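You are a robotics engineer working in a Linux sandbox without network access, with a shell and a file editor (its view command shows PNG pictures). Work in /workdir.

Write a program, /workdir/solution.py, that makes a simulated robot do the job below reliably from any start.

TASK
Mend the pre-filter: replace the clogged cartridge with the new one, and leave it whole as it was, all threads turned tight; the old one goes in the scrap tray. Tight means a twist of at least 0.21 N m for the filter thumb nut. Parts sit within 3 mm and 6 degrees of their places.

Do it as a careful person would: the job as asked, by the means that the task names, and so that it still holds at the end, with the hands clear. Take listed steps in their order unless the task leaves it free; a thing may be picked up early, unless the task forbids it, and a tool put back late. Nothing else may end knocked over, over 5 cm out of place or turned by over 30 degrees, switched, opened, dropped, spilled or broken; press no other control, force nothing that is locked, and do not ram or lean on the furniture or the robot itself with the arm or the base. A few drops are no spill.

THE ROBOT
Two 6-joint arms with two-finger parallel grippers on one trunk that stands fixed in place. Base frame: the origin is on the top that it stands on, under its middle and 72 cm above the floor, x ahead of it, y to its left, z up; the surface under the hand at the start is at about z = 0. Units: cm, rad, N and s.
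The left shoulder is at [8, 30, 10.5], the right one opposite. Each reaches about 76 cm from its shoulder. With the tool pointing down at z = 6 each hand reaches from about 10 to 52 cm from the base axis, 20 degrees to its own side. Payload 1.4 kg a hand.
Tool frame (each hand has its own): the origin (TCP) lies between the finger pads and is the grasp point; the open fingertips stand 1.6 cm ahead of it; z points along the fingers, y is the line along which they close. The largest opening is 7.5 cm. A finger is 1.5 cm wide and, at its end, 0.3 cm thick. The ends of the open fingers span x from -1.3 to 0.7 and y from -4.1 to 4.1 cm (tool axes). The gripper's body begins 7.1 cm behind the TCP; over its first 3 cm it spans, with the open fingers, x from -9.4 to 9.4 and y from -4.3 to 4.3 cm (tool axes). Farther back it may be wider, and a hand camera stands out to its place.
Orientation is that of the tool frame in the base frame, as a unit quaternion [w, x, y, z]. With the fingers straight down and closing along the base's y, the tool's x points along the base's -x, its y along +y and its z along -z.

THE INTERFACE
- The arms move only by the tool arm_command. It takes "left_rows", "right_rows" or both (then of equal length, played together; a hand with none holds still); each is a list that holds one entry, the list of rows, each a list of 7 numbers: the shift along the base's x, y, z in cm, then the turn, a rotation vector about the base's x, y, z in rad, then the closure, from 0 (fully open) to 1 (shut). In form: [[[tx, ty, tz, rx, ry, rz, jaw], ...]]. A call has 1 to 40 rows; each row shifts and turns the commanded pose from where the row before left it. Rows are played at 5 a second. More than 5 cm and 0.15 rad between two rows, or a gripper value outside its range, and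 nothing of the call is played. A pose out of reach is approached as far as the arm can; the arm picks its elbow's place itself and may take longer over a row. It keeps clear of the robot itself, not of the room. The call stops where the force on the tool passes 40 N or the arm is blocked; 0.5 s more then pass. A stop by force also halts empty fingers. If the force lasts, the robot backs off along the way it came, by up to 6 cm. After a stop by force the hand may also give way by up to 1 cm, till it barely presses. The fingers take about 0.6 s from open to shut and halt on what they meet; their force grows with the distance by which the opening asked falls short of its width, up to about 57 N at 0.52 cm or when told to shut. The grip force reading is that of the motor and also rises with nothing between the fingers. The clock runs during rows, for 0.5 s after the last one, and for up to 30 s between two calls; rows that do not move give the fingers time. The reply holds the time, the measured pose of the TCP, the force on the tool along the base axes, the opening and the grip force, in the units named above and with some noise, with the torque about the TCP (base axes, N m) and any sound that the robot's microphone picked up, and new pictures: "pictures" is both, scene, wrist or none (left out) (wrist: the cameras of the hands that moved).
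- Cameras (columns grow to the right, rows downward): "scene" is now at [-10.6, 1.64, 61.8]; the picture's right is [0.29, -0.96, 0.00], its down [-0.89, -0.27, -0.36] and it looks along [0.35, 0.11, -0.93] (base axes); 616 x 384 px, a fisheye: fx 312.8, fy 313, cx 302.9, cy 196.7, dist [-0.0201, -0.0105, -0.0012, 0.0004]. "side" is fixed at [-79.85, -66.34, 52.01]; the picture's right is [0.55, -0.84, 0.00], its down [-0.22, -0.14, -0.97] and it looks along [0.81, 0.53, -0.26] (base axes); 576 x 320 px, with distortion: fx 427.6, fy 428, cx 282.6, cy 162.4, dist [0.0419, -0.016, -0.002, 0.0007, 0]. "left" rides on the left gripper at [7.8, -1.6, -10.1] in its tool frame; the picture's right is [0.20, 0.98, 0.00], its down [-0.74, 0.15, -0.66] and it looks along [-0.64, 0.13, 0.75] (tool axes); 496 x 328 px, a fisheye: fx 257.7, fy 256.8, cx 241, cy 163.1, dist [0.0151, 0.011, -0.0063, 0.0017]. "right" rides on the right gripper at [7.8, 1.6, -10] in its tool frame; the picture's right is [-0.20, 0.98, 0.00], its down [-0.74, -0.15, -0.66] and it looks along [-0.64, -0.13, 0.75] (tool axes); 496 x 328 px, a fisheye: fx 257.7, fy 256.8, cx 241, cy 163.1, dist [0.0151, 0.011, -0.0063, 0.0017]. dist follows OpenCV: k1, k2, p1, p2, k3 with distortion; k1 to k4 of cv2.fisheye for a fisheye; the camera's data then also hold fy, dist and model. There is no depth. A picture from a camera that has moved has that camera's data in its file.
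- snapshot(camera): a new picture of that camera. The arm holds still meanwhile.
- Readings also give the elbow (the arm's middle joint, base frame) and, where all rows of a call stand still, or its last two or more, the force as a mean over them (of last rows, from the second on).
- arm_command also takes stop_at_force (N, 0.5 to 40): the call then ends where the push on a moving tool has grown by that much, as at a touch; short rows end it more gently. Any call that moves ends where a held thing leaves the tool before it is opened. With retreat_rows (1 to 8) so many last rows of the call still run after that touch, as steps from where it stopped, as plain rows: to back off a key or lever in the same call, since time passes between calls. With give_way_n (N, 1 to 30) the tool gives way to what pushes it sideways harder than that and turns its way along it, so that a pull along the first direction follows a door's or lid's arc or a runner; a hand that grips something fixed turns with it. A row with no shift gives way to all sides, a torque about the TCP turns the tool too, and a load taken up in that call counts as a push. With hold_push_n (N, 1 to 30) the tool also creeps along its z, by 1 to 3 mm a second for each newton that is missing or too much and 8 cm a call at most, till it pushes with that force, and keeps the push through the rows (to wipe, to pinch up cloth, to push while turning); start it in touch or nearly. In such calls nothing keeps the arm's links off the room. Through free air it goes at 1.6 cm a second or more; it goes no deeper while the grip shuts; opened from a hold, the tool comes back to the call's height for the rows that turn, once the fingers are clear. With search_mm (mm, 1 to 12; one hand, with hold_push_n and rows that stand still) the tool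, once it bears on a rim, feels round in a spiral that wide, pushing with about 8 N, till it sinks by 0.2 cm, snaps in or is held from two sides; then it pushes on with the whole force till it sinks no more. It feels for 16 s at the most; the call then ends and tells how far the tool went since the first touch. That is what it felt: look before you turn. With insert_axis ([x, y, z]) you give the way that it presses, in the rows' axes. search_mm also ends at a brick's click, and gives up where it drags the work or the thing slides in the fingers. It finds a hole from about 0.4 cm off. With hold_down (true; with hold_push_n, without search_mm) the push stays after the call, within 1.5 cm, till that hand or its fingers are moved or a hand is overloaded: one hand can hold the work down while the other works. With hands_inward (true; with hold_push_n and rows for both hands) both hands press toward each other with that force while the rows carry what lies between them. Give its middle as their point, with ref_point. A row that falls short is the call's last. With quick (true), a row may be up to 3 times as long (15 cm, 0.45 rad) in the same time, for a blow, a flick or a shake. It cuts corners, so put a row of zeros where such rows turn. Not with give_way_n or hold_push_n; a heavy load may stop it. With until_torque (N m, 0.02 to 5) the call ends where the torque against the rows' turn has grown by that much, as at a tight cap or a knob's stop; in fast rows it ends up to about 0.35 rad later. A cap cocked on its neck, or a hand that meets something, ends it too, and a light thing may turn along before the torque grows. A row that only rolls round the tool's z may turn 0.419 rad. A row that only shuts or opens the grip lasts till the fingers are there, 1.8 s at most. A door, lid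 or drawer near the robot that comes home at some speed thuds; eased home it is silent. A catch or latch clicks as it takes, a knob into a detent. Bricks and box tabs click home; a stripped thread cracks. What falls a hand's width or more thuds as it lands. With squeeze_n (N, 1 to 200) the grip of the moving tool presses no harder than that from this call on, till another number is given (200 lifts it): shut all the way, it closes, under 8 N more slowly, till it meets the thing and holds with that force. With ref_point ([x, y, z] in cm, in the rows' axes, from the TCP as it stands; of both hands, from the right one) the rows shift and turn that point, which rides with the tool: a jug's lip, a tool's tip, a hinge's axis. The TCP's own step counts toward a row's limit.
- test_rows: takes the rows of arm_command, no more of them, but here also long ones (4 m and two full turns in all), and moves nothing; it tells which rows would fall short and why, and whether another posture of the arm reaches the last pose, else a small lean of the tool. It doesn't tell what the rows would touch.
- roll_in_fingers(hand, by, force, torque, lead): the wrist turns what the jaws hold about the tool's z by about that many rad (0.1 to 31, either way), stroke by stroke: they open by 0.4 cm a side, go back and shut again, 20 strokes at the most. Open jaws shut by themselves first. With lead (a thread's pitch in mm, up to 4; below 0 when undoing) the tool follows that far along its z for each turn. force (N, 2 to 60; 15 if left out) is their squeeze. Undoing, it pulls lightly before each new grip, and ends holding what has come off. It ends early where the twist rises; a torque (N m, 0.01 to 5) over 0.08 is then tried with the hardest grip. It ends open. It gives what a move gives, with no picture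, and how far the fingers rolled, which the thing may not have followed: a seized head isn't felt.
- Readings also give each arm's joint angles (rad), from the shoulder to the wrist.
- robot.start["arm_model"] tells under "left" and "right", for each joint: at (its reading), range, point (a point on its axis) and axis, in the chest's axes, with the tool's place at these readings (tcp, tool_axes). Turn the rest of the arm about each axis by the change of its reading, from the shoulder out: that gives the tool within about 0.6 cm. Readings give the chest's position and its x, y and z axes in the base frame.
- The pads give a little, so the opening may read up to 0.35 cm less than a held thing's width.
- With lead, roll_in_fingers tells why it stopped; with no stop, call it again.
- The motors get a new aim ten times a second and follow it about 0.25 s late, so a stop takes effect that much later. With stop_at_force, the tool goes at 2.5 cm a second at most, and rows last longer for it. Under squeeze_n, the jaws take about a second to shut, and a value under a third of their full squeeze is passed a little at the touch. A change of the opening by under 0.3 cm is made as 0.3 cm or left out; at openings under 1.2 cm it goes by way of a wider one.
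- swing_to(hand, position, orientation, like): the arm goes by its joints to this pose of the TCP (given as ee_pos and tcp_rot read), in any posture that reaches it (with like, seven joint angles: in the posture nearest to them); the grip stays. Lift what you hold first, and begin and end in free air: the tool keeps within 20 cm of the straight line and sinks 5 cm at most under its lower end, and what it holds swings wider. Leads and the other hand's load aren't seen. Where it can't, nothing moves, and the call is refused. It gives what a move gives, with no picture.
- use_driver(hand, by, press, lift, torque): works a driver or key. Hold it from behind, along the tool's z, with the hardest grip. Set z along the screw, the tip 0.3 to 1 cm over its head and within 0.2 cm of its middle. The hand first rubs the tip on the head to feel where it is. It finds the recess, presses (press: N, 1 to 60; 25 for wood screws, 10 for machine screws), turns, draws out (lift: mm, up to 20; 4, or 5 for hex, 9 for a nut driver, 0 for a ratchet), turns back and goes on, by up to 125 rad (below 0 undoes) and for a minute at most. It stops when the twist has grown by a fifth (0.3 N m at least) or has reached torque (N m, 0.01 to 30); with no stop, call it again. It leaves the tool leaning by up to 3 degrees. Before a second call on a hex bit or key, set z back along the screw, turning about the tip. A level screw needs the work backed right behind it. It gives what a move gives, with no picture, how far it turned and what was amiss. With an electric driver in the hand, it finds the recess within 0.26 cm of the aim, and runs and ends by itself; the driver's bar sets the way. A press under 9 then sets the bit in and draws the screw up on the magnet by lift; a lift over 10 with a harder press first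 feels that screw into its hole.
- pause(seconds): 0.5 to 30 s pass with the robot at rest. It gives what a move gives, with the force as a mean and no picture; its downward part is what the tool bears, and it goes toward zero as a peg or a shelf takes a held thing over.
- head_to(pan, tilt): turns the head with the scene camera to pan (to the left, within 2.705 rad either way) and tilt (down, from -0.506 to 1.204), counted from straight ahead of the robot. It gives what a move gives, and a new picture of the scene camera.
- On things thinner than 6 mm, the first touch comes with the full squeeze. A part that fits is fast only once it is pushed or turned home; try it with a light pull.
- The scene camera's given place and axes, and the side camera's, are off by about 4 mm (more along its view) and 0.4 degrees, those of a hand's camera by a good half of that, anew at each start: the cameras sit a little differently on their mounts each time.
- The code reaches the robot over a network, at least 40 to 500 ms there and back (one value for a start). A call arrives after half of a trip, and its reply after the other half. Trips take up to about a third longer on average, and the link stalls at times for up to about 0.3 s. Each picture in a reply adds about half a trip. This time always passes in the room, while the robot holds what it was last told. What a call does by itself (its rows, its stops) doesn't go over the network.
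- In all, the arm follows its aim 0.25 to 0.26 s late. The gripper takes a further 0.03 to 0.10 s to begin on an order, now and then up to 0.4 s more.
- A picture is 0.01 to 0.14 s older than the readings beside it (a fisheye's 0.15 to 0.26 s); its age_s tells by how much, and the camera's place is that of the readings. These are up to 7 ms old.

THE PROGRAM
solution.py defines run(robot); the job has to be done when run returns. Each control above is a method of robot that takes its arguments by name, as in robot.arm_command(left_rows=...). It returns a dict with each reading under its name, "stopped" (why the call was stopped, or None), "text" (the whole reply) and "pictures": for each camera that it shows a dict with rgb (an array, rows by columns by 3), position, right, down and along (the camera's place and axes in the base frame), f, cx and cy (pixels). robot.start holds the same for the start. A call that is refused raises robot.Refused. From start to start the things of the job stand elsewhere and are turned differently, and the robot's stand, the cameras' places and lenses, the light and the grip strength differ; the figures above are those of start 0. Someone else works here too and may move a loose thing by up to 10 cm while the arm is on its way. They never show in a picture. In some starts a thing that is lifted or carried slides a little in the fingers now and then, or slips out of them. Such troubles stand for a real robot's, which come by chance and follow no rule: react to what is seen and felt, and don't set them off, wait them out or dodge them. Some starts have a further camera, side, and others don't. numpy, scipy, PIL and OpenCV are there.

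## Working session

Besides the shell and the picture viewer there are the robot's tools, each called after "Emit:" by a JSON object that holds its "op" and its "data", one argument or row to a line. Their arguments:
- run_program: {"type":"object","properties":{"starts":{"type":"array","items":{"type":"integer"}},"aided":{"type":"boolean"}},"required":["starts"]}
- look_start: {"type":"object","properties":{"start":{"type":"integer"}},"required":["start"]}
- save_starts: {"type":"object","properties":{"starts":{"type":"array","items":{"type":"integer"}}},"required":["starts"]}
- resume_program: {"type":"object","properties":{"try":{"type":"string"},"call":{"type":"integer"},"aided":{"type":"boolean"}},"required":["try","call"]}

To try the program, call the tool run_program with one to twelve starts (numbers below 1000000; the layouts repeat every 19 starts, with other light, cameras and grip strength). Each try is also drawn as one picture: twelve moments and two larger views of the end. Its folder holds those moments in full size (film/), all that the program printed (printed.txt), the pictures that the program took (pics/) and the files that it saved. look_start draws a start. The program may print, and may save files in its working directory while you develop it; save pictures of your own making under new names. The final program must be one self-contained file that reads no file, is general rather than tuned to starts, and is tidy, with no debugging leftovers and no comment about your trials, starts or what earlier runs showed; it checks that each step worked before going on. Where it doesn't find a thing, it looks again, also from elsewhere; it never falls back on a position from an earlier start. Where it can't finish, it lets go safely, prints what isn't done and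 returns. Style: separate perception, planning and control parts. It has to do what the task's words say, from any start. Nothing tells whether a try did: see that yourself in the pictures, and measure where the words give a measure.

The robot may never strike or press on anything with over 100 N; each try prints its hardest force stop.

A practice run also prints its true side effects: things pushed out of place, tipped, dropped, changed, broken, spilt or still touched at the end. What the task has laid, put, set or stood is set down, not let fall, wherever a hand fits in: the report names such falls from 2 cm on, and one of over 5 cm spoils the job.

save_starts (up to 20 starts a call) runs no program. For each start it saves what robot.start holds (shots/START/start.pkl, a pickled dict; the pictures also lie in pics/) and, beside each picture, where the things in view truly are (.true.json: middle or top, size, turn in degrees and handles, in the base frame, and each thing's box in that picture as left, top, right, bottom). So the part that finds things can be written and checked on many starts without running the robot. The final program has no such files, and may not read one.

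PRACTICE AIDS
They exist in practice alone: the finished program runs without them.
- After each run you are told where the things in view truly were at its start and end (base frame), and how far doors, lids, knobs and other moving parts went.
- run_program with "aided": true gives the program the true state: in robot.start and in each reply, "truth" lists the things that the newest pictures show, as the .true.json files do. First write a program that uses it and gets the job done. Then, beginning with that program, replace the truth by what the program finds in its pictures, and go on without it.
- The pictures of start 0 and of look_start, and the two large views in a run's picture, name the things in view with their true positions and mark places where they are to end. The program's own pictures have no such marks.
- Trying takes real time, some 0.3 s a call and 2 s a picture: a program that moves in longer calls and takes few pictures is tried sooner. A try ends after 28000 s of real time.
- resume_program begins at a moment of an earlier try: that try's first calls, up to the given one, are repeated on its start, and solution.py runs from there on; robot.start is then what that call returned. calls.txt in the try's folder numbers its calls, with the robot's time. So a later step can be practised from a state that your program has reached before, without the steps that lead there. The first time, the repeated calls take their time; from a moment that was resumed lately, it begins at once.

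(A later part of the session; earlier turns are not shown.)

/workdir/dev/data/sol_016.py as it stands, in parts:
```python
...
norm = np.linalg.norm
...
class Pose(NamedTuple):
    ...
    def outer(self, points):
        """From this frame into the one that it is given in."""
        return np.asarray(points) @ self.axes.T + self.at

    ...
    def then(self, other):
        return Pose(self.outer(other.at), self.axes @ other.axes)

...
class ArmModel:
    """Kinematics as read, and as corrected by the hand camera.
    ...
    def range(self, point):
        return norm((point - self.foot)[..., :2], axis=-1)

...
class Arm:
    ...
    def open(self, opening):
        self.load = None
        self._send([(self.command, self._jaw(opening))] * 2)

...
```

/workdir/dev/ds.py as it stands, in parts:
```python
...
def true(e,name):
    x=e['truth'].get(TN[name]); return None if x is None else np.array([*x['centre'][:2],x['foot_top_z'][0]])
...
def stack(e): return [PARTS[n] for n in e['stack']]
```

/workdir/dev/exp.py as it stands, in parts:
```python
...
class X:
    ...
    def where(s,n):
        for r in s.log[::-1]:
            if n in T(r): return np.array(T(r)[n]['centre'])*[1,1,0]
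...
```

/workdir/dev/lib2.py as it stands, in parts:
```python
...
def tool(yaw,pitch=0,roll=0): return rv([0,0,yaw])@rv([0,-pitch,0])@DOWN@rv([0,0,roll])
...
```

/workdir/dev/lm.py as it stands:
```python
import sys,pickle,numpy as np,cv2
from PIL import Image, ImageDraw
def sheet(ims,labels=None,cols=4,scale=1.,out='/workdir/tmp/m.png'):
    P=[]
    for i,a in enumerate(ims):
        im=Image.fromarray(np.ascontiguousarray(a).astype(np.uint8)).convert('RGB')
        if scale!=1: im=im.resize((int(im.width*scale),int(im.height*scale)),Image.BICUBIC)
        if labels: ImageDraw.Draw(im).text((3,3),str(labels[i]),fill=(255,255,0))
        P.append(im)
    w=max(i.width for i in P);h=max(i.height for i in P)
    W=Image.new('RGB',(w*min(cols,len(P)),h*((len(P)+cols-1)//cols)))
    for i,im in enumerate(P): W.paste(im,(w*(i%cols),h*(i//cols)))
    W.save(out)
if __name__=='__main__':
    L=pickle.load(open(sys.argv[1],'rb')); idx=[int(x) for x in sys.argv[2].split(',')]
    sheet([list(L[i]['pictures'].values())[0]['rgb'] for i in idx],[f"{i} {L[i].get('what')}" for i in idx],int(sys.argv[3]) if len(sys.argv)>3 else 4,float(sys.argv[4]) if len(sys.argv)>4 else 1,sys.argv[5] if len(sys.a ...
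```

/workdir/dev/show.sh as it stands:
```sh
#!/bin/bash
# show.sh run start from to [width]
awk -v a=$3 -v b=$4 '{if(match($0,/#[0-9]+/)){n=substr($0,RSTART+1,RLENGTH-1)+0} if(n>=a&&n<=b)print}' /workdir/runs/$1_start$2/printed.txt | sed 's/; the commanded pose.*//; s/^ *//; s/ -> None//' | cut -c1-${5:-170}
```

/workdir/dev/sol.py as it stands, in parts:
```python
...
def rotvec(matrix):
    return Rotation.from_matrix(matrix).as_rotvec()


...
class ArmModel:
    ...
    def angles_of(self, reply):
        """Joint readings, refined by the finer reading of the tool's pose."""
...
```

```bash
cd /workdir/dev; cat > q14.py <<'E'
import pickle,sys,glob,numpy as np,importlib.util
from scipy.optimize import least_squares
from scipy.spatial.transform import Rotation as Ro
spec=importlib.util.spec_from_file_location('S','/workdir/dev/data/sol_016.py'); S=importlib.util.module_from_spec(spec); spec.loader.exec_module(S)
np.set_printoptions(precision=2,suppress=True,linewidth=220)
def chainN(m,Q):
    n=len(Q); R=np.tile(np.eye(3),(n,1,1)); t=np.zeros((n,3)); P=[];A=[]
    for k in range(6):
        P.append(R@m.pivots[k]+t); A.append(R@m.hinges[k])
        T=Ro.from_rotvec(np.outer(Q[:,k]-m.rest[k],m.hinges[k])).as_matrix()
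        t=t+np.einsum('nij,nj->ni',R,m.pivots[k]-T@m.pivots[k]); R=R@T
    return R@m.tool.at+t,R@m.tool.axes,np.stack(P,1),np.stack(A,1)
def torque(m,Q):
    p,R,P,A=chainN(m,Q)
    hand=p+R@np.array([0,0,-10.])
    masses=[(1,(P[:,1]+P[:,2])/2,1.0),(2,(P[:,2]+P[:,3])/2,1.0),(3,(P[:,3]+P[:,4])/2,0.4),(5,hand,1.0)]
    T=np.zeros((len(Q),6))
    for last,c,w in masses:
        for k in range(last+1):
            T[:,k]+=(np.cross(c-P[:,k],[0,0,-w*0.0981])*A[:,k]).sum(1)
    return T
def load(f):
    D=pickle.load(open(f,'rb')); m=S.ArmModel(D['start'],D['side']); D['m']=m
    m.mount=S.Pose(*D['mount']); return D
def fk(m,Q,e,k=None,T=None):
    Q=Q+np.r_[0,e[6:11]]
    if k is not None: Q=Q+T*k
    p,R,_,_=chainN(m,Q); F=Ro.from_rotvec(e[3:6]).as_matrix()
    return (p-m.foot)@F.T+m.foot+e[:3],F@R
if __name__=='__main__':
  for f in sorted(glob.glob('data/kin_*.pkl')):
    D=load(f); m=D['m']
    rec=[r for r in D['rec'] if r['F'][2]<4.5]
    keep=[]; 
    for r in rec:
        if not keep or np.abs(r['q']-keep[-1]['q']).max()>0.05 or r['n']!=keep[-1]['n']: keep.append(r)
    rec=keep; Q=np.array([r['q'] for r in rec]); C=np.array([r['c'] for r in rec]); ids=np.unique([r['n'] for r in rec],return_inverse=True)[1]; G0=np.array([[r['grasp'] for r,i in zip(rec,ids) if i==k][0] for k in range(ids.max()+1)]); T=torque(m,Q)
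    sg=D['cal']['s']; Qs=np.array([s[0] for s in sg]); Ts=torque(m,Qs); true=D['cal']['true']
    print(f[9:15],len(rec),'used',D['errors'][:3],np.degrees(D['errors'][3:]))
    for name,sf,sk in (('tilt',.02,1e-6),('flat',1e-6,1e-6),('flat+k',1e-6,.02),('both',.02,.02)):
        def res(x,full=True):
            e=x[:11]; k=np.r_[0,x[11:14],0,0]; G=x[14:].reshape(-1,3)
            p,R=fk(m,Q,e,k,T); r1=(p+np.einsum('nij,nj->ni',R,G[ids])-C)
            p,R=fk(m,Qs,e,k,Ts); r2=[]
            for pp,RR,s in zip(p,R,sg):
                pose=S.Pose(pp,RR).then(m.mount).then(S.Pose(s[1],s[2]))
                miss=np.r_[np.r_[true[:2],s[4]]-pose.at,np.cross(pose.axes[:,2],S.UP)[:2]]
                r2.append(np.linalg.cholesky(s[3]).T@miss)
            r2=np.concatenate(r2)
            if not full: return r1,r2
            return np.r_[r1.ravel()/.06,r2,e/np.array([1,1,1,sf,sf,.04]+[.06]*5),x[11:14]/sk,((G-G0)/np.array([.3,.05,.3])).ravel()]
        x=least_squares(res,np.r_[np.zeros(14),G0.ravel()],loss='soft_l1',f_scale=1.5,max_nfev=12,x_scale=np.r_[[1]*3,[.01]*11,[1]*G0.size]).x
        r1,r2=res(x,False)
        print(f'    {name:7}',x[:3],np.degrees(x[3:11]),x[11:14]*1000,'med mm',np.median(np.linalg.norm(r1,axis=1)*10).round(2),'sight',np.sqrt(np.mean(r2**2)).round(2))
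E
time python q14.py
```

```text
015_20 78 used [-0.7  -0.28 -0.18] [-0.32 -0.87  0.14  0.54 -0.67 -2.84 -0.57  3.57]
    tilt    [-1.01 -0.07 -0.5 ] [ 0.22 -0.61  0.19 -0.05 -1.04 -1.32 -0.5   0.16] [ 0. -0.  0.] med mm 1.32 sight 4.2
    flat    [-1.14 -0.14 -0.32] [ 0.   -0.    0.05 -0.04 -0.94 -1.64 -0.72  0.48] [0. 0. 0.] med mm 1.39 sight 4.08
    flat+k  [-1.11 -0.11 -0.56] [ 0.   -0.    0.13 -0.14 -0.15 -1.01 -0.7   0.31] [ 1.64 -5.53  1.32] med mm 1.5 sight 4.46
    both    [-0.96 -0.12 -0.65] [-0.03 -0.84  0.05  0.08 -0.16 -1.08 -0.71  0.29] [ 1.43 -5.19  2.19] med mm 1.15 sight 3.86
015_23 62 used [-0.05 -0.14 -0.3 ] [-0.1  -0.28 -0.11 -0.29 -0.63  0.06  1.42 -5.15]
    tilt    [-0.09 -0.39 -0.14] [-0.07 -0.69 -0.63  0.2  -0.24 -0.2   1.35 -5.33] [ 0. -0. -0.] med mm 0.52 sight 2.09
    flat    [-0.17 -0.37 -0.18] [-0.   -0.   -0.64  0.05 -0.68  0.17  1.35 -5.28] [ 0. -0. -0.] med mm 0.61 sight 2.59
    flat+k  [-0.15 -0.36 -0.15] [-0.   -0.   -0.6  -1.06 -0.69 -0.15  1.3  -5.3 ] [ 2.97  2.07 -2.29] med mm 0.55 sight 2.04
    both    [-0.1  -0.39 -0.14] [-0.07 -0.51 -0.62 -0.37  0.3  -0.27  1.34 -5.31] [ 1.23 -1.54  0.13] med mm 0.49 sight 2.01
015_26 55 used [-0.47 -0.58 -0.29] [-0.03 -0.73  0.15  0.82 -1.35 -1.57  0.66  2.16]
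    tilt    [-0.85  0.03 -0.45] [-0.02 -0.54  0.05 -0.1  -0.92 -1.13  0.36  0.11] [0. 0. 0.] med mm 0.7 sight 2.31
    flat    [-0.95 -0.   -0.35] [-0.   -0.    0.31 -0.09 -0.93 -1.21  0.65  0.34] [0. 0. 0.] med mm 0.78 sight 2.48
    flat+k  [-0.96 -0.05 -0.11] [-0.   -0.    0.55 -0.8  -2.13 -1.97  1.14  2.05] [1.75 7.9  5.54] med mm 0.65 sight 1.64
    both    [-0.83 -0.05 -0.08] [ 0.17 -0.84  0.14  0.02 -1.17 -2.04  0.6   1.77] [1.2  4.12 8.44] med mm 0.51 sight 1.44
015_28 57 used [-0.5   0.52 -0.33] [ 0.11 -0.43 -0.14  0.2  -0.41 -1.84 -2.98  0.8 ]
    tilt    [-0.8   0.37 -0.3 ] [ 0.33 -0.61  1.07  0.09 -0.37 -1.6  -3.16  0.83] [ 0. -0. -0.] med mm 0.62 sight 1.69
    flat    [-0.92  0.31 -0.19] [ 0.   -0.    0.79 -0.26  0.11 -2.04 -2.79  1.07] [0. 0. 0.] med mm 0.82 sight 1.82
    flat+k  [-0.91  0.32 -0.1 ] [ 0.   -0.    0.59 -0.48 -0.45 -2.28 -2.65  1.1 ] [ 0.8   3.38 -1.14] med mm 0.93 sight 1.74
    both    [-0.76  0.36 -0.28] [ 0.36 -0.53  1.03 -0.19 -0.16 -1.73 -3.14  0.83] [ 0.82 -0.11 -0.34] med mm 0.63 sight 1.59
016_21 58 used [ 0.16 -0.23 -0.01] [ 0.05 -0.51  0.01  0.38  0.36 -0.02  1.43  0.5 ]
    tilt    [ 0.53 -0.11  0.1 ] [-0.12 -1.2  -0.25  0.56  0.9  -0.09  0.84 -0.24] [0. 0. 0.] med mm 0.55 sight 1.6
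    flat    [ 0.29 -0.12 -0.01] [ 0.   -0.   -0.82 -0.1   0.6   0.17  1.58  0.05] [0. 0. 0.] med mm 0.93 sight 1.86
    flat+k  [ 0.3  -0.11  0.08] [ 0.   -0.   -0.87 -0.63 -0.63 -0.16  1.62  0.16] [ 1.37  6.42 -2.15] med mm 0.92 sight 1.81
    both    [ 0.53 -0.11  0.08] [-0.09 -1.16 -0.24  0.08  1.03 -0.15  0.82 -0.26] [1.1  0.04 2.05] med mm 0.58 sight 1.56
016_22 55 used [-0.52  0.37 -0.13] [ 0.21 -0.71 -0.28  1.19 -0.97 -2.96 -1.15 -0.48]
    tilt    [-1.27 -0.1  -0.34] [ 0.36 -0.53  0.37  0.36 -1.08 -2.07 -0.86 -0.02] [0. 0. 0.] med mm 0.88 sight 1.98
    flat    [-1.38 -0.14 -0.35] [ 0.   -0.    0.13  0.35 -1.05 -2.17 -0.59 -0.07] [0. 0. 0.] med mm 1.23 sight 2.11
    flat+k  [-1.36  0.    0.17] [ 0.   -0.    0.    0.09 -1.38 -3.45 -0.78 -0.68] [0.61 6.67 4.8 ] med mm 0.95 sight 2.02
    both    [-1.17  0.03  0.15] [ 0.27 -0.93  0.52  0.32  0.2  -3.3  -1.39 -0.91] [0.83 0.22 8.24] med mm 0.57 sight 1.72
016_25 76 used [ 0.48  0.19 -0.16] [-0.03 -0.6   0.31  0.41  0.18  0.31 -0.61 -2.45]
    tilt    [ 0.38 -0.05 -0.15] [ 0.05 -0.87  0.19  0.3   0.26  0.43 -0.65 -1.18] [ 0. -0.  0.] med mm 0.7 sight 1.57
    flat    [ 0.18 -0.01 -0.06] [ 0.   -0.   -0.29 -0.32  0.68  0.04 -0.36 -2.23] [-0. -0. -0.] med mm 1.21 sight 1.85
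    flat+k  [ 0.17 -0.03 -0.17] [ 0.   -0.   -0.26  0.03  0.39  0.33 -0.15 -1.19] [-1.24 -0.24 -0.42] med mm 1.2 sight 1.77
    both    [ 0.33  0.01 -0.09] [ 0.22 -0.62 -0.02 -0.05  0.08  0.24 -0.28 -0.19] [0.91 1.31 0.29] med mm 0.78 sight 1.89
016_27 56 used [ 0.33 -0.01 -0.16] [ 0.01 -0.94  0.13  0.78 -0.29 -0.4  -0.65 -3.34]
    tilt    [ 0.03 -0.1   0.04] [-0.01 -1.31  0.25  0.95  0.22 -0.75 -0.95 -3.74] [0. 0. 0.] med mm 0.58 sight 1.18
    flat    [-0.25 -0.11  0.03] [ 0.   -0.   -0.43  0.24  0.17 -0.74 -0.14 -3.37] [0. 0. 0.] med mm 1.07 sight 1.65
    flat+k  [-0.28 -0.16 -0.14] [ 0.   -0.   -0.3  -0.03 -0.17 -0.38  0.15 -1.01] [1.25 0.1  3.78] med mm 1.21 sight 2.18
    both    [-0.05 -0.16 -0.14] [ 0.11 -1.01  0.2   0.2  -0.05 -0.33 -0.34 -0.67] [1.35 0.17 2.46] med mm 0.69 sight 2.25
016_29 32 used [-0.36  0.21 -0.03] [-0.17 -0.49 -0.06  0.55 -0.14 -2.59  1.02 -1.71]
    tilt    [-0.79 -0.25  0.15] [-0.19 -1.17 -0.05  0.81  0.44 -2.78  0.68 -1.25] [0. 0. 0.] med mm 0.7 sight 2.25
    flat    [-0.89 -0.37 -0.3 ] [-0.   -0.    0.15  0.27 -0.84 -1.39  0.82 -0.22] [ 0.  0. -0.] med mm 1.53 sight 3.57
    flat+k  [-0.95 -0.29  0.13] [-0.   -0.   -0.45 -0.42  0.68 -2.6   0.95 -1.69] [ 2.99 -1.16  1.88] med mm 1.06 sight 2.39
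    both    [-0.79 -0.24  0.2 ] [-0.14 -1.17 -0.08  0.41  0.29 -2.97  0.65 -1.49] [1.3  1.61 3.04] med mm 0.7 sight 2.16
016_30 58 used [-0.99  0.35 -0.24] [ 0.06 -0.39 -0.85  0.61 -1.41 -3.29  0.18 -2.75]
    tilt    [-1.7  -0.09 -0.43] [ 0.04 -0.57  0.12  0.2  -1.28 -2.64  0.38 -0.7 ] [ 0. -0.  0.] med mm 1.0 sight 2.75
    flat    [-1.77  0.02 -0.17] [ 0.   -0.   -0.34  0.2  -0.92 -3.24  0.64 -1.58] [0. 0. 0.] med mm 1.09 sight 2.21
    flat+k  [-1.62  0.18  0.4 ] [ 0.   -0.   -0.66 -0.32  0.31 -4.82  0.3  -3.6 ] [0.65 1.61 6.14] med mm 0.89 sight 2.22
    both    [-1.44  0.13  0.43] [-0.52 -1.16 -0.18  0.86  0.2  -4.93 -0.33 -3.44] [0.31 2.21 5.72] med mm 0.71 sight 2.06
016_31 67 used [ 1.36  0.39 -0.46] [ 0.14 -0.49  1.01  0.47 -0.73  2.92 -0.95 -0.93]
    tilt    [ 1.16  0.11 -0.09] [-0.07 -0.72  0.26  0.26  0.59  1.98 -0.98 -0.25] [ 0. -0.  0.] med mm 0.7 sight 2.31
    flat    [1.04 0.12 0.06] [ 0.   -0.   -0.11 -0.04  0.82  1.73 -0.62 -0.07] [ 0. -0.  0.] med mm 1.03 sight 2.43
    flat+k  [ 1.04  0.07 -0.25] [ 0.   -0.    0.02 -0.59  0.07  2.37 -0.68 -0.27] [1.81 0.66 0.47] med mm 0.89 sight 2.44
    both    [ 1.16  0.07 -0.23] [-0.03 -0.68  0.32 -0.16  0.15  2.29 -1.03 -0.39] [1.25 0.76 0.53] med mm 0.63 sight 2.33
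016_32 68 used [-0.05  0.4  -0.08] [ 0.14 -0.5   0.08  0.96 -0.53 -0.8  -1.3   1.23]
    tilt    [-0.15  0.28  0.16] [ 0.04 -1.07  0.54  0.68  0.58 -1.33 -1.73  1.11] [ 0.  0. -0.] med mm 0.6 sight 1.78
    flat    [-0.33  0.19 -0.14] [ 0.   -0.   -0.21  0.33 -0.18 -0.54 -0.89  0.41] [0. 0. 0.] med mm 0.92 sight 2.0
    flat+k  [-0.33  0.17 -0.23] [ 0.   -0.   -0.28  0.1  -0.06 -0.3  -0.8   0.27] [ 0.99 -1.28  0.36] med mm 0.96 sight 2.1
    both    [-0.29  0.17 -0.24] [ 0.06 -0.2  -0.26  0.1  -0.05 -0.25 -0.82  0.23] [ 1.02 -1.4   0.22] med mm 0.91 sight 2.19
016_33 55 used [-0.46  0.45 -0.06] [ 0.19 -0.54 -0.21  0.79 -0.69 -1.96 -0.03  1.52]
    tilt    [-0.79 -0.03 -0.2 ] [ 0.09 -0.5   0.16  0.4  -0.73 -1.38 -0.14  0.33] [0. 0. 0.] med mm 0.79 sight 2.0
    flat    [-0.88 -0.06 -0.21] [ 0.   -0.   -0.    0.25 -0.73 -1.37  0.06  0.34] [ 0.  0. -0.] med mm 0.98 sight 2.22
    flat+k  [-0.87 -0.02 -0.13] [ 0.   -0.   -0.03  0.32 -0.27 -1.57  0.1   0.7 ] [-0.04 -1.1   1.17] med mm 0.82 sight 2.13
    both    [-0.75 -0.02 -0.15] [ 0.08 -0.67  0.24  0.39 -0.18 -1.5  -0.21  0.59] [ 0.62 -1.55  1.59] med mm 0.65 sight 1.9
016_34 56 used [-0.47 -0.12 -0.17] [-0.22 -1.09  0.35  1.03 -0.78 -0.92  0.59  5.3 ]
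    tilt    [-0.25 -0.22  0.01] [ 0.   -1.37  0.04  1.   -0.   -1.25  0.41  4.46] [0. 0. 0.] med mm 0.47 sight 1.49
    flat    [-0.49 -0.19 -0.08] [-0.   -0.    0.7   0.31 -0.22 -0.99  1.27  5.33] [0. 0. 0.] med mm 0.93 sight 1.93
    flat+k  [-0.49 -0.17 -0.04] [-0.   -0.    0.65 -0.21 -2.11 -1.15  1.36  6.02] [ 1.55  8.3  -1.07] med mm 0.89 sight 1.99
    both    [-0.22 -0.19 -0.05] [-0.03 -1.34  0.01  0.4  -0.25 -1.13  0.21  3.23] [1.17 1.48 6.62] med mm 0.51 sight 1.88
016_36 24 used [ 1.22 -2.8  -0.47] [ 0.13 -0.46  0.11  0.83 -0.45  6.69 -0.77  0.74]
    tilt    [1.89 1.79 0.71] [ 0.21  0.44 -0.32  0.7   1.93  2.35 -0.58  0.1 ] [0. 0. 0.] med mm 3.42 sight 5.22
    flat    [2.84 0.8  0.8 ] [-0.   -0.   -1.5   0.59  2.72  4.06 -0.33  0.3 ] [-0. -0. -0.] med mm 2.0 sight 2.26
    flat+k  [2.68 1.1  1.62] [ 0.   -0.   -1.05 -0.04  0.27  1.22 -0.78  0.21] [ 0.45 18.18  0.6 ] med mm 2.43 sight 3.26
    both    [2.68 1.12 1.58] [-0.06 -0.22 -0.98 -0.01  0.27  1.19 -0.81  0.2 ] [ 0.59 18.17  0.77] med mm 2.47 sight 3.22
016_38 55 used [ 0.96  0.36 -1.06] [-0.03 -0.34  0.82  0.26 -1.64  4.26 -2.    1.47]
    tilt    [ 1.33  0.45 -0.17] [-0.22 -0.72  0.13  0.02  0.93  2.18 -2.32  0.36] [ 0. -0.  0.] med mm 0.82 sight 1.55
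    flat    [ 1.18  0.51 -0.06] [-0.   -0.   -0.23 -0.18  0.98  2.04 -1.88  0.29] [ 0. -0.  0.] med mm 1.04 sight 1.78
    flat+k  [ 1.14  0.4  -0.54] [ 0.   -0.    0.06 -0.41  0.31  3.2  -1.95  0.82] [ 1.03 -1.76  6.82] med mm 0.93 sight 1.57
    both    [ 1.32  0.38 -0.4 ] [-0.25 -1.01  0.68 -0.11  0.36  2.67 -2.61  0.53] [1.19 0.39 3.73] med mm 0.64 sight 1.46
real	0m29.370s
user	0m55.172s
sys	0m0.072s
```

```bash
cd /workdir/dev; ./show.sh 016 31 314 335 160 | grep -v test_rows; python - <<'E'
import pickle,numpy as np
np.set_printoptions(precision=1,suppress=True,linewidth=200)
for st,a,b in ((31,315,330),(29,168,178)):
    L=pickle.load(open(f'../runs/016_start{st}/log.pkl','rb'))
    for i in range(a,b):
        r=L[i]
        print(i,r.get('time'),r.get('left_ee_pos'),r.get('left_contact_force'),r.get('left_grip_width'),[(x['name'][-7:],x['centre'],x['tilt']) for x in r.get('truth',[]) if 'centre' in x and x['name'] in('filter barrel','water filter base')])
L=pickle.load(open(f'../runs/016_start29/log.pkl','rb'))
print([(x['name'],x['centre']) for x in L[173]['truth'] if 'centre' in x])
R=np.array(L[173]['call'][1]['left_rows'][0]); print(np.array(L[171]['left_ee_pos'])+R[:,:3].cumsum(0))
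E
```

```text
#318 t=539.9 feel [19.96 11.7  19.81] 9.70 1.00 -> False moved [ -0.45   1.1  -97.97] F [0.9, -0.2, 1.6] w 5.46
#319 peck level 4.8 off [-1.33  1.02] drift [-0.64  0.86] F [0.3, -0.7, 1.8] w 5.42
#319 t=541.9 trim [19.96 11.7  10.11] err [ 0.3   1.03 -2.19] F 1.8 bias [ -6.19 -11.81  16.5  -19.62  -2.92  -1.58]
#320 peck level 1.2 off [1.55 4.29] drift [0.61 0.63] F [1.1, -0.1, 12.6] w 5.42
#322 peck level -0.8 off [0.62 0.51] drift [0.59 0.85] F [2.3, -0.6, 9.2] w 5.42
#323 peck level -0.2 off [-0.07 -0.11] drift [-0.69  0.42] F [1.3, 0.1, 11.6] w 5.42
#324 peck level -0.0 off [-0.4   0.01] drift [-2.34  0.56] F [1.9, 1.1, 9.6] w 5.42
#325 peck level -0.1 off [2.3  0.05] drift [-0.76  0.39] F [0.2, 0.8, 10.0] w 5.42
#326 peck level -0.2 off [1.64 2.37] drift [-0.34  1.73] F [0.7, -0.7, 10.1] w 5.42
#327 peck level 0.2 off [1.55 0.45] drift [-0.34  0.56] F [0.8, -0.3, 10.8] w 5.42
#328 peck level -0.1 off [-0.04 -1.6 ] drift [-1.23  0.64] F [0.7, 0.3, 10.8] w 5.42
#329 peck level -0.4 off [0.15 1.08] drift [-0.8  0.2] F [-0.6, -0.4, 10.5] w 5.42
#330 peck level -0.0 off [-1.84 -0.94] drift [-1.04 -0.45] F [1.4, 0.5, 10.9] w 5.42
#331 peck level -0.3 off [-2.58  1.44] drift [-1.64  0.35] F [-0.8, -1.0, 11.6] w 5.42
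#332 peck level -0.3 off [ 1.83 -0.62] drift [-0.96  0.78] F [1.7, 0.7, 10.3] w 5.42
#333 peck level -0.1 off [-2.13 -0.19] drift [-2.07 -0.76] F [0.5, 0.0, 11.2] w 5.42
#334 peck level -0.6 off [-2.17  1.23] drift [-2.65 -0.25] F [-0.1, -0.4, 10.0] w 5.42
#335 peck level -0.7 off [-0.16  1.44] drift [-1.64 -0.54] F [0.9, -1.0, 10.4] w 5.42
315 535.6 [19.02, 10.53, 13.32] [1.4, -2.9, 0.7] 5.46 [('er base', [19.6, 11.3, 6.6], 0), (' barrel', [19.3, 11.4, 10.7], 0)]
316 537.0 [18.94, 10.48, 12.29] [1.2, -1.8, 1.9] 5.46 [('er base', [19.6, 11.3, 6.6], 0), (' barrel', [19.3, 11.4, 9.7], 0)]
317 538.4 [19.0, 10.55, 11.37] [1.2, -2.0, 0.7] 5.46 [('er base', [19.6, 11.3, 6.6], 0), (' barrel', [19.3, 11.4, 8.7], 0)]
318 539.9 [18.94, 10.5, 10.34] [0.9, -0.2, 1.6] 5.46 [('er base', [19.6, 11.3, 6.6], 0), (' barrel', [19.3, 11.4, 7.8], 0)]
319 541.9 [19.04, 10.52, 10.18] [0.3, -0.7, 1.8] 5.42 [('er base', [19.6, 11.3, 6.6], 0), (' barrel', [19.5, 11.4, 7.6], 1)]
320 544.7 [19.38, 10.62, 9.84] [1.1, -0.1, 12.6] 5.42 [('er base', [19.6, 11.3, 6.6], 0), (' barrel', [19.8, 11.5, 7.3], 0)]
321 546.4 [19.27, 10.85, 10.61] [1.3, 1.2, -2.7] 5.42 [('er base', [19.6, 11.3, 6.6], 0), (' barrel', [19.6, 11.7, 8.0], 1)]
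322 549.1 [19.02, 10.42, 9.76] [2.3, -0.6, 9.2] 5.42 [('er base', [19.6, 11.3, 6.6], 0), (' barrel', [19.4, 11.4, 7.2], 3)]
323 552.2 [18.96, 10.4, 9.81] [1.3, 0.1, 11.6] 5.42 [('er base', [19.6, 11.3, 6.6], 0), (' barrel', [19.3, 11.4, 7.3], 5)]
324 555.4 [18.96, 10.47, 9.83] [1.9, 1.1, 9.6] 5.42 [('er base', [19.6, 11.3, 6.6], 0), (' barrel', [19.3, 11.4, 7.3], 4)]
325 558.6 [19.1, 10.24, 9.82] [0.2, 0.8, 10.0] 5.42 [('er base', [19.6, 11.3, 6.6], 0), (' barrel', [19.4, 11.2, 7.3], 4)]
326 561.7 [19.27, 10.44, 9.81] [0.7, -0.7, 10.1] 5.42 [('er base', [19.6, 11.3, 6.6], 0), (' barrel', [19.6, 11.4, 7.3], 4)]
327 565.0 [19.1, 10.32, 9.85] [0.8, -0.3, 10.8] 5.42 [('er base', [19.6, 11.3, 6.6], 0), (' barrel', [19.4, 11.3, 7.3], 5)]
328 568.2 [18.85, 10.33, 9.82] [0.7, 0.3, 10.8] 5.42 [('er base', [19.6, 11.3, 6.6], 0), (' barrel', [19.2, 11.3, 7.3], 5)]
329 571.4 [19.06, 10.49, 9.79] [-0.6, -0.4, 10.5] 5.42 [('er base', [19.6, 11.3, 6.6], 0), (' barrel', [19.4, 11.5, 7.3], 4)]
168 309.0 [15.32, 18.41, 9.01] [0.0, -1.8, 2.0] 7.5 [('er base', [15.0, 17.7, 6.6], 0), (' barrel', [15.0, 17.7, 6.6], 0)]
169 309.9 [15.41, 18.51, 8.9] [-1.2, -0.6, 2.4] 7.5 [('er base', [15.0, 17.7, 6.6], 0), (' barrel', [15.0, 17.7, 6.6], 0)]
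170 311.8 [15.56, 18.5, 8.83] [0.7, -0.1, 2.9] 5.54 [('er base', [15.0, 17.7, 6.6], 0), (' barrel', [15.1, 17.9, 6.6], 1)]
171 315.9 [15.64, 18.51, 19.64] [0.1, 1.9, -3.4] 5.34 [('er base', [15.0, 17.7, 6.6], 0), (' barrel', [15.1, 17.9, 14.9], 1)]
172 None None None None [('er base', [15.0, 17.7, 6.6], 0), (' barrel', [15.1, 17.9, 14.9], 2)]
173 323.5 [29.99, 50.01, 8.58] [0.5, 0.8, 7.7] 5.31 [('er base', [15.0, 17.7, 6.6], 0), (' barrel', [28.5, 49.3, 4.5], 28)]
174 324.8 [30.33, 50.3, 8.44] [0.7, -1.2, 9.0] 5.31 [('er base', [15.0, 17.7, 6.6], 0), (' barrel', [28.7, 49.5, 4.5], 32)]
175 325.7 [30.4, 50.31, 8.46] [-0.9, 0.2, 2.6] 5.31 [('er base', [15.0, 17.7, 6.6], 0), (' barrel', [28.7, 49.5, 4.5], 32)]
176 326.9 [30.42, 50.29, 8.47] [0.9, 0.2, 0.9] 7.5 [('er base', [15.0, 17.7, 6.6], 0), (' barrel', [25.3, 47.2, 3.6], 0)]
177 328.4 [30.37, 50.05, 12.71] [-0.8, 0.5, -2.6] 7.5 [('er base', [15.0, 17.7, 6.6], 0), (' barrel', [25.3, 47.2, 3.6], 0)]
[('water filter base', [15.0, 17.7, 6.6]), ('new cartridge', [17.8, 44.0, 3.5]), ('cartridge seal', [15.0, 17.7, 9.6]), ('filter barrel', [28.5, 49.3, 4.5]), ('filter cover', [19.2, 58.0, 0.8]), ('filter thumb nut', [10.5, 53.5, 0.6]), ('rod cap', [9.9, 3.2, 0.9]), ('clogged cartridge', [15.0, 17.7, 6.0]), ('blue cartridge tray', [17.8, 44.0, 1.1]), ('water filter leaflet', [41.8, 23.3, 13.3])]
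[[15.5 18.7 20.3]
 [15.6 18.6 20.6]
 [15.7 18.4 20.7]
 [17.9 18.  20.9]
 [19.6 18.6 20.9]
 [21.4 19.3 20.9]
 [23.1 20.3 20.9]
 [24.8 21.5 20.8]
 [26.3 23.  20.8]
 [27.8 24.7 20.8]
 [29.  26.5 20.8]
 [30.1 28.6 20.8]
 [31.  30.9 20.8]
 [31.7 33.3 20.8]
 [32.2 35.9 20.8]
 [32.3 38.6 20.8]
 [32.2 41.3 20.8]
 [31.8 44.1 20.8]
 [31.  46.9 20.8]
 [30.4 48.8 20.8]
 [30.1 49.5 20.8]
 [30.3 50.1 20.9]
 [30.  49.9 18.4]
 [30.  49.9 16.2]
 [30.  49.9 13.9]
 [30.  49.9 11.7]
 [29.8 49.8  8.7]
 [29.5 49.5  7.2]
 [29.3 49.4  6.6]
 [29.2 49.2  6.3]]
```

```bash
cd /workdir/dev; cat q8.py; python - <<'E'
import pickle,numpy as np
L=pickle.load(open(f'../runs/016_start29/log.pkl','rb'))
print([x for x in L[173]['truth'] if 'leaflet' in x['name']])
print([i for i,r in enumerate(L[:200]) if 'scene' in (r.get('pictures') or {})])
E
cp data/sol_016.py data/sol_new.py; python q8.py 016_29
```

```text
import sys,pickle,io,contextlib,importlib.util,numpy as np,cv2,time
from lm import sheet
ims=[];labs=[]
for run,st in [a.split('_') for a in sys.argv[1:]]:
    spec=importlib.util.spec_from_file_location('S','/workdir/dev/data/sol_new.py'); S=importlib.util.module_from_spec(spec); spec.loader.exec_module(S)
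    L=pickle.load(open(f'/workdir/runs/{run}_start{st}/log.pkl','rb'))[:30]
    R=S._S['R']=S._Log(None,L)
    with contextlib.redirect_stdout(io.StringIO()):
        j=S.Job(R); j.survey()
    T=j.table; m=j.model
    im=np.zeros((*T.wood.shape,3),np.uint8); im[T.wood]=(150,120,70); im[T.large]=(60,0,0)
    r=T.rise(T.cells.reshape(-1,3)).reshape(T.wood.shape); im[...,2]+=(r*6).astype(np.uint8)
    im=cv2.resize(im,None,fx=2,fy=2,interpolation=cv2.INTER_NEAREST)
    px=lambda p:(int((p[1]+70)*4),int((p[0]+15)*4))
    for p in (j.base.at,j.scrap_tray.at,j.loose[S.NEW].at): cv2.circle(im,px(p),6,(255,255,255),1)
    out=[]
    for part in (S.CAP,S.LOOSE_NUT,S.COVER,S.BARREL,S.SEAL,S.OLD):
        sp=S.choose_spot(m,T,part,j.base.at,j.loose); j.loose[part]=S.Pose(sp); out.append(sp[:2].round().astype(int).tolist())
        cv2.circle(im,px(sp),int(part.drum.radius*4),(0,255,0),-1)
        t0=time.time()
        w=S.route(m,T,S.Pose(j.base.at+16*S.UP,S.tool_axes(m.bearing(j.base.at),.1)),S.Pose(sp+4*S.UP,S.tool_axes(m.bearing(sp),.1)),17)
        for p in w: cv2.circle(im,px(p.at),1,(255,255,0),-1)
        out[-1].append(int(min(T.headroom(p) for p in w)))
    print(st,int(st)%19,m.side,out,f'{time.time()-t0:.2f}s',flush=True)
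    ims.append(im[::-1,::-1]); labs.append(f'{st} L{int(st)%19}')
sheet(ims,labs,cols=3)
[{'name': 'water filter leaflet', 'centre': [41.8, 23.3, 13.3], 'size': [42.0, 19.3, 26.5], 'yaw': -81.0, 'tilt': 0, 'foot_top_z': [0.0, 26.5]}]
[0, 1, 6, 9, 34, 107, 133, 157, 178]
29 10 left [[11, 3, 10], [11, 54, 10], [1, 55, 10], [23, 58, 7], [25, 32, 5], [29, 11, 3]] 0.03s
```

View /workdir/tmp/m.png

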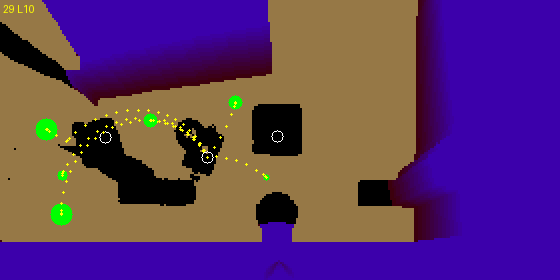

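```bash
cd /workdir/dev; cat > q15.py <<'E'
import pickle,glob,numpy as np
from q14 import *
for f in sorted(glob.glob('data/kin_*.pkl')):
    D=load(f); m=D['m']; run,st=f[9:15].split('_'); side=D['side']
    L=pickle.load(open(f'../runs/{run}_start{st}/log.pkl','rb'))
    m.errors=D['errors']; out=[]
    TN=S._TN
    for n in sorted({r['n'] for r in D['rec']}):
        rec=[r for r in D['rec'] if r['n']==n]; i0=rec[0]['i']-1
        t=[x for x in L[i0].get('truth',[]) if x['name']==TN[rec[0]['name']] and 'centre' in x]
        if not t or side+'_ee_pos' not in L[i0]: continue
        z=[m.pose(m.angles_of(L[i0])).at[2]-t[0]['centre'][2]]+[m.pose(r['read']).at[2]-r['c'][2] for r in rec]
        d=np.diff(z); k=np.where(np.abs(d)>.33)[0]
        if len(k): out.append(f"{rec[0]['name']}@{i0}:"+' '.join(f"#{rec[i]['i']}{d[i]*10:+.0f}(w{L[rec[i]['i']][side+'_grip_width']})" for i in k))
    print(f[9:15],' | '.join(out))
E
python q15.py; ./show.sh 016 30 128 150 150 | grep -v test_rows;  ./show.sh 016 30 370 392 150 | grep -v test_rows; ./show.sh 016 31 430 452 150 | grep -v test_rows
```

```text
015_20 cover@146:#149+3(w5.66) | cover@404:#407-4(w5.66) | cover@463:#466-4(w5.66) #499+3(w5.66) | cover@519:#522+827(w1.85) #523+33(w0.0)
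015_23 seal@329:#332-3(w3.51)
015_26 
015_28 
016_21 
016_22 
016_25 barrel@181:#182+10(w5.47) | barrel@409:#416+5(w5.36)
016_27 
016_29 barrel@170:#171+25(w5.34) #173-7(w5.31)
016_30 thumb nut@134:#135+20(w0.52) | cover@374:#377+125(w1.45)
016_31 thumb nut@438:#439+30(w0.0)
016_32 barrel@302:#306+4(w5.37) | barrel@395:#399+4(w5.35) #412+5(w5.35)
016_33 
016_34 new cartridge@258:#261-5(w3.34) #264+4(w3.34)
016_36 
016_38 
#133 t=247.6 settle [18.94  1.72 13.7 ] 0.12 err [ 0.84  0.11 -1.14]
#134 t=249.5 shut 30.00 w 2.9
#135 t=252.2 arm_command stopped in row 7 (left hand): the held thing left the tool
!! #136 t=253.0 TROUBLE the part slipped out of the fingers
== #137 t=253.0 recover 
#141 fit r0.5 d [-0.   -0.08 -0.  ] s0.88 n43
#141 t=258.4 recover  ['clo', 'sea', 'bar', 'cov', 'thu'] {'new': array([19.64, 19.36,  0.5 ]), 'cap': array([31.29, 23.91,  0.02])}
== #142 t=258.4 take_off_nut 
== #142 t=258.4 stow thumb nut
#142 t=258.4 snapshot  taken
#145 fit r2.5 d [ 0.   -0.05 -0.  ] s0.91 n147
#145 t=261.4 locate_filter  [18.93  1.7   0.  ] true [18.5  1.8  0. ]
grip thumb nut pitch 0.20 turn 0.00 from [18.93  1.7  11.7 ] to [30.68 33.97  0.  ]
#373 t=612.6 settle [26.82 44.44  2.59] 0.12 err [ 0.45 -0.3   0.5 ]
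#374 t=614.5 shut 30.00 w 5.45
#375 t=616.7 pick cover ([19.01  1.56  9.6 ] 4.30) [ 0.5  -0.    2.24] w 5.45
#377 t=619.6 arm_command stopped in row 5 (left hand): the held thing left the tool
!! #378 t=620.5 TROUBLE the part slipped out of the fingers
== #379 t=620.5 recover 
#380 t=623.0 recover  ['new', 'sea', 'bar'] {'cap': array([31.29, 23.91,  0.02]), 'thu': array([30.57, 34.35,  0.06]), 'clo': array([ 25.13, -27.18,  
== #381 t=623.0 mount cover
#383 fit r2.5 d [3.32 0.13 0.13] s0.95 n70
#383 t=626.9 locate_part cover [29.37 43.76  0.13] vs truth(rel) [5.59 5.01 1.32] mm tilt 0
grip cover pitch 0.20 turn 0.00 from [29.37 43.76  0.13] to [19.01  1.56  9.6 ]
#389 t=633.4 settle [29.37 43.76  2.53] 0.12 err [-0.08 -0.19 -0.27]
#390 t=635.2 shut 30.00 w 5.58
#391 t=637.5 pick cover ([19.01  1.56  9.6 ] 4.30) [0.46 0.01 2.33] w 5.58
#437 t=765.1 settle [26.9  43.57  1.88] 0.12 err [-2.48  2.06 -0.94]
#438 t=766.9 shut 30.00 w 2.91
#439 t=769.6 arm_command stopped in row 8 (left hand): the held thing left the tool
!! #440 t=770.4 TROUBLE the part slipped out of the fingers
== #441 t=770.4 recover 
#442 t=772.6 recover  ['new', 'sea', 'bar', 'cov'] {'cap': array([32.65, 34.49, -0.1 ]), 'clo': array([ 20.87, -18.29,   0.72]), 'thu': array([26.85, 
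== #443 t=772.6 mount thumb nut
#445 fit r2.5 d [-0.07 -0.11  0.05] s0.93 n37
#445 t=777.3 locate_part thumb nut [26.78 43.68  0.05] vs truth(rel) [-4.87  5.05  0.54] mm tilt 0
grip thumb nut pitch 0.00 turn 0.00 from [26.78 43.68  0.05] to [20.17 11.58 11.7 ]
```

```bash
cd /workdir/dev; cat > q16.py <<'E'
from q14 import *
fits={}
for f in sorted(glob.glob('data/kin_*.pkl'))[int(sys.argv[1])::2]:
    D=load(f); m=D['m']
    rec=[r for r in D['rec'] if r['F'][2]<4.5]
    keep=[]
    for r in rec:
        if not keep or np.abs(r['q']-keep[-1]['q']).max()>0.05 or r['n']!=keep[-1]['n']: keep.append(r)
    rec=keep; Q=np.array([r['q'] for r in rec]); C=np.array([r['c'] for r in rec]); ids=np.unique([r['n'] for r in rec],return_inverse=True)[1]; G0=np.array([[r['grasp'] for r,i in zip(rec,ids) if i==k][0] for k in range(ids.max()+1)]); T=torque(m,Q)
    sg=D['cal']['s']; Qs=np.array([s[0] for s in sg]); Ts=torque(m,Qs); true=D['cal']['true']; CH=[np.linalg.cholesky(s[3]).T for s in sg]
    for name,sf,sk in (('tilt',.03,1e-6),('both',.03,.02)):
        def res(x,full=True):
            e=x[:11]; k=np.r_[0,x[11:14],0,0]*sk; G=x[14:].reshape(-1,3)
            p,R=fk(m,Q,e,k,T); r1=(p+np.einsum('nij,nj->ni',R,G[ids])-C)
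            p,R=fk(m,Qs,e,k,Ts); r2=[]
            for pp,RR,s,ch in zip(p,R,sg,CH):
                pose=S.Pose(pp,RR).then(m.mount).then(S.Pose(s[1],s[2]))
                r2.append(ch@np.r_[np.r_[true[:2],s[4]]-pose.at,np.cross(pose.axes[:,2],S.UP)[:2]])
            r2=np.concatenate(r2)
            if not full: return r1,r2
            w=W[:,None]
            return np.r_[(r1*w).ravel()/.06,r2/1.5,e/np.array([3,3,3,sf,sf,.04]+[.08]*5),x[11:14],((G-G0)/np.array([.3,.05,.3])).ravel()]
        x=np.r_[D['errors'],0,0,0,G0.ravel()]; W=np.ones(len(Q))
        for it in range(4):
            x=least_squares(res,x,method='lm',max_nfev=200).x
            r1,r2=res(x,False); W=1/np.sqrt(1+(np.linalg.norm(r1,axis=1)/.12)**2)
        k=np.r_[0,x[11:14],0,0]*sk
        p,R=fk(m,m.rest[None],x[:11],k,torque(m,m.rest[None]))
        print(f[9:15],D['side'][0],name,x[:3],np.degrees(x[3:11]),x[11:14]*sk*1000,'med',np.median(np.linalg.norm(r1,axis=1)*10).round(2),'s',np.sqrt(np.mean(r2**2)).round(2),'rest',p[0]-m.tool.at,np.degrees(S.rotvec(R[0]@m.tool.axes.T)),flush=True)
        if name=='tilt': pickle.dump(x[:11],open(f.replace('kin_','true_'),'wb'))
E
(python q16.py 0 > ../tmp/a.txt & python q16.py 1 > ../tmp/b.txt; wait); cat ../tmp/a.txt ../tmp/b.txt | sort -k3,3 -k1,1
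```

```text
015_20 r both [-0.99 -0.34  0.24] [-0.11 -1.43 -0.37  0.18  1.28 -3.51 -0.75  3.35] [ 0.95 -1.7   7.65] med 0.59 s 1.93 rest [-0.1   0.    0.13] [ 0.76 -3.72 -3.7 ]
015_23 l both [-0.1  -0.38 -0.14] [-0.06 -0.55 -0.62 -0.33  0.38 -0.27  1.34 -5.26] [ 1.14 -1.85 -0.34] med 0.48 s 2.0 rest [-0.06  0.05  0.11] [ 1.29 -0.75 -5.88]
015_26 r both [-0.83 -0.06 -0.07] [ 0.18 -0.85  0.11  0.14 -1.21 -2.01  0.58  1.85] [1.09 3.98 7.75] med 0.5 s 1.43 rest [ 0.   -0.06  0.06] [-0.33 -2.78 -1.75]
015_28 l both [-0.76  0.42 -0.05] [ 0.33 -0.62  0.92 -0.27  0.65 -2.28 -3.13  0.94] [ 0.96 -0.94  1.28] med 0.49 s 1.59 rest [-0.09 -0.25 -0.05] [-2.82 -2.47  1.79]
016_21 l both [ 0.53 -0.12  0.06] [-0.08 -1.17 -0.25  0.13  1.02 -0.09  0.86 -0.26] [ 1.04 -0.17  1.07] med 0.55 s 1.55 rest [-0.04  0.02  0.07] [ 0.8   0.26 -0.51]
016_22 l both [-1.17  0.02  0.15] [ 0.26 -0.94  0.54  0.36  0.06 -3.3  -1.39 -0.84] [0.77 0.65 6.07] med 0.55 s 1.71 rest [ 0.01 -0.05  0.01] [-1.11 -3.46 -0.34]
016_25 l both [ 0.44 -0.05 -0.11] [-0.01 -1.09  0.29  0.19  0.22  0.31 -1.13 -3.08] [ 0.86  0.84 -0.56] med 0.54 s 1.22 rest [-0.07  0.04  0.09] [-1.15  0.16 -2.78]
016_27 l both [ 0.03 -0.11  0.03] [ 0.03 -1.29  0.27  0.62  0.38 -0.76 -0.97 -3.74] [ 0.89 -0.26  5.18] med 0.53 s 1.1 rest [0.04 0.05 0.06] [-0.91 -0.9  -3.48]
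016_29 l both [-0.81 -0.22  0.19] [-0.17 -1.14 -0.08  0.44  0.92 -2.99  0.42 -2.4 ] [ 1.54 -1.09 -0.61] med 0.54 s 2.02 rest [-0.04  0.08 -0.1 ] [ 0.29 -2.64 -2.47]
016_30 l both [-1.49  0.08  0.19] [-0.45 -1.1  -0.08  0.72  0.63 -4.35 -0.24 -3.31] [ 0.45 -1.4   3.77] med 0.54 s 1.91 rest [ 0.06  0.28 -0.06] [-0.64 -4.4  -3.39]
016_31 l both [ 1.16  0.06 -0.33] [-0.02 -0.69  0.24  0.31 -0.5   2.68 -0.94 -0.64] [ 0.72  1.33 -1.83] med 0.62 s 2.2 rest [-0.03 -0.05  0.06] [-0.94  2.36 -0.38]
016_32 l both [-0.15  0.28  0.15] [ 0.04 -1.06  0.5   0.62  0.57 -1.28 -1.67  1.17] [ 0.41 -0.15 -2.13] med 0.57 s 1.77 rest [-0.04 -0.01  0.06] [-1.64 -0.93  1.67]
016_33 l both [-0.74  0.02  0.03] [-0.01 -0.81  0.26  0.5  -0.25 -2.   -0.14  1.41] [0.36 0.64 3.71] med 0.57 s 1.75 rest [ 0.02 -0.03  0.04] [-0.19 -2.36  1.66]
016_34 r both [-0.25 -0.21  0.04] [-0.02 -1.3  -0.    0.55 -0.32 -1.3   0.44  4.99] [0.99 2.09 4.11] med 0.44 s 1.35 rest [-0.    0.06  0.1 ] [-0.42 -1.63 -5.  ]
016_36 l both [ 2.75  0.47 -0.57] [-0.15 -0.87 -0.34  0.84 -0.68  6.94 -0.98  0.69] [ 0.19  1.43 -4.74] med 0.54 s 1.97 rest [-0.2   0.01  0.28] [-0.98  6.8   0.4 ]
016_38 l both [ 1.35  0.32 -0.65] [-0.27 -1.16  0.85  0.09  0.13  3.4  -2.72  0.78] [ 1.19 -1.65  7.76] med 0.54 s 1.41 rest [-0.12  0.02  0.11] [-2.96  2.43  1.69]
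015_20 r tilt [-0.99 -0.32  0.14] [-0.03 -1.47 -0.4   0.49  0.56 -3.29 -0.67  3.69] [0. 0. 0.] med 0.61 s 1.97 rest [-0.13  0.    0.17] [ 0.76 -3.64 -4.06]
015_23 l tilt [-0.08 -0.38 -0.14] [-0.05 -0.76 -0.64  0.15 -0.15 -0.29  1.35 -5.3 ] [ 0. -0. -0.] med 0.51 s 2.04 rest [-0.05  0.05  0.26] [ 1.31 -1.05 -5.93]
015_26 r tilt [-0.82 -0.08 -0.07] [ 0.14 -0.87  0.11  0.46 -0.25 -2.03  0.56  1.89] [0. 0. 0.] med 0.5 s 1.59 rest [-0.04 -0.07  0.08] [-0.35 -2.67 -1.8 ]
015_28 l tilt [-0.76  0.41 -0.05] [ 0.28 -0.63  0.91  0.08  0.29 -2.23 -3.12  0.91] [ 0. -0.  0.] med 0.5 s 1.63 rest [-0.08 -0.24 -0.03] [-2.87 -2.45  1.76]
016_21 l tilt [ 0.53 -0.11  0.09] [-0.12 -1.19 -0.25  0.5   0.93 -0.1   0.85 -0.24] [0. 0. 0.] med 0.55 s 1.58 rest [-0.03  0.03  0.16] [ 0.75  0.13 -0.49]
016_22 l tilt [-1.17  0.03  0.14] [ 0.24 -0.96  0.55  0.62  0.14 -3.28 -1.39 -0.82] [0. 0. 0.] med 0.56 s 1.76 rest [-0.02 -0.04  0.11] [-1.14 -3.5  -0.31]
016_25 l tilt [ 0.43 -0.05 -0.12] [-0.05 -1.07  0.28  0.44  0.35  0.35 -1.11 -3.08] [ 0. -0. -0.] med 0.55 s 1.28 rest [-0.07  0.04  0.17] [-1.16  0.01 -2.8 ]
016_27 l tilt [ 0.03 -0.1   0.05] [-0.01 -1.31  0.26  0.92  0.26 -0.77 -0.98 -3.78] [0. 0. 0.] med 0.57 s 1.16 rest [0.01 0.06 0.15] [-0.96 -0.97 -3.52]
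016_29 l tilt [-0.8  -0.21  0.25] [-0.26 -1.27 -0.06  0.82  0.73 -3.13  0.38 -2.47] [ 0. -0. -0.] med 0.59 s 2.07 rest [-0.03  0.11 -0.01] [ 0.16 -2.89 -2.52]
016_30 l tilt [-1.49  0.08  0.2 ] [-0.49 -1.16 -0.07  1.01  0.18 -4.34 -0.26 -3.3 ] [0. 0. 0.] med 0.56 s 1.92 rest [ 0.06  0.3  -0.03] [-0.7  -4.37 -3.36]
016_31 l tilt [ 1.17  0.07 -0.3 ] [-0.04 -0.76  0.26  0.6  -0.17  2.65 -0.98 -0.67] [ 0. -0. -0.] med 0.6 s 2.22 rest [-0.01 -0.03  0.08] [-0.99  2.32 -0.39]
016_32 l tilt [-0.15  0.28  0.16] [ 0.04 -1.07  0.51  0.79  0.49 -1.26 -1.67  1.16] [ 0. -0. -0.] med 0.58 s 1.77 rest [-0.02 -0.    0.09] [-1.64 -1.    1.66]
016_33 l tilt [-0.74  0.02  0.03] [-0.02 -0.8   0.24  0.63 -0.15 -1.98 -0.13  1.41] [0. 0. 0.] med 0.58 s 1.76 rest [ 0.   -0.02  0.05] [-0.19 -2.29  1.65]
016_34 r tilt [-0.25 -0.22  0.05] [ 0.01 -1.37 -0.03  0.94  0.13 -1.31  0.4   5.02] [0. 0. 0.] med 0.45 s 1.36 rest [-0.01  0.04  0.12] [-0.34 -1.56 -5.05]
016_36 l tilt [ 2.75  0.48 -0.56] [-0.15 -0.88 -0.34  0.92 -0.29  6.9  -0.99  0.67] [ 0.  0. -0.] med 0.56 s 1.96 rest [-0.15  0.01  0.27] [-0.99  6.68  0.38]
016_38 l tilt [ 1.33  0.31 -0.65] [-0.3  -1.12  0.82  0.43 -0.34  3.4  -2.68  0.77] [0. 0. 0.] med 0.5 s 1.45 rest [-0.17  0.02  0.22] [-2.95  2.39  1.64]
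```

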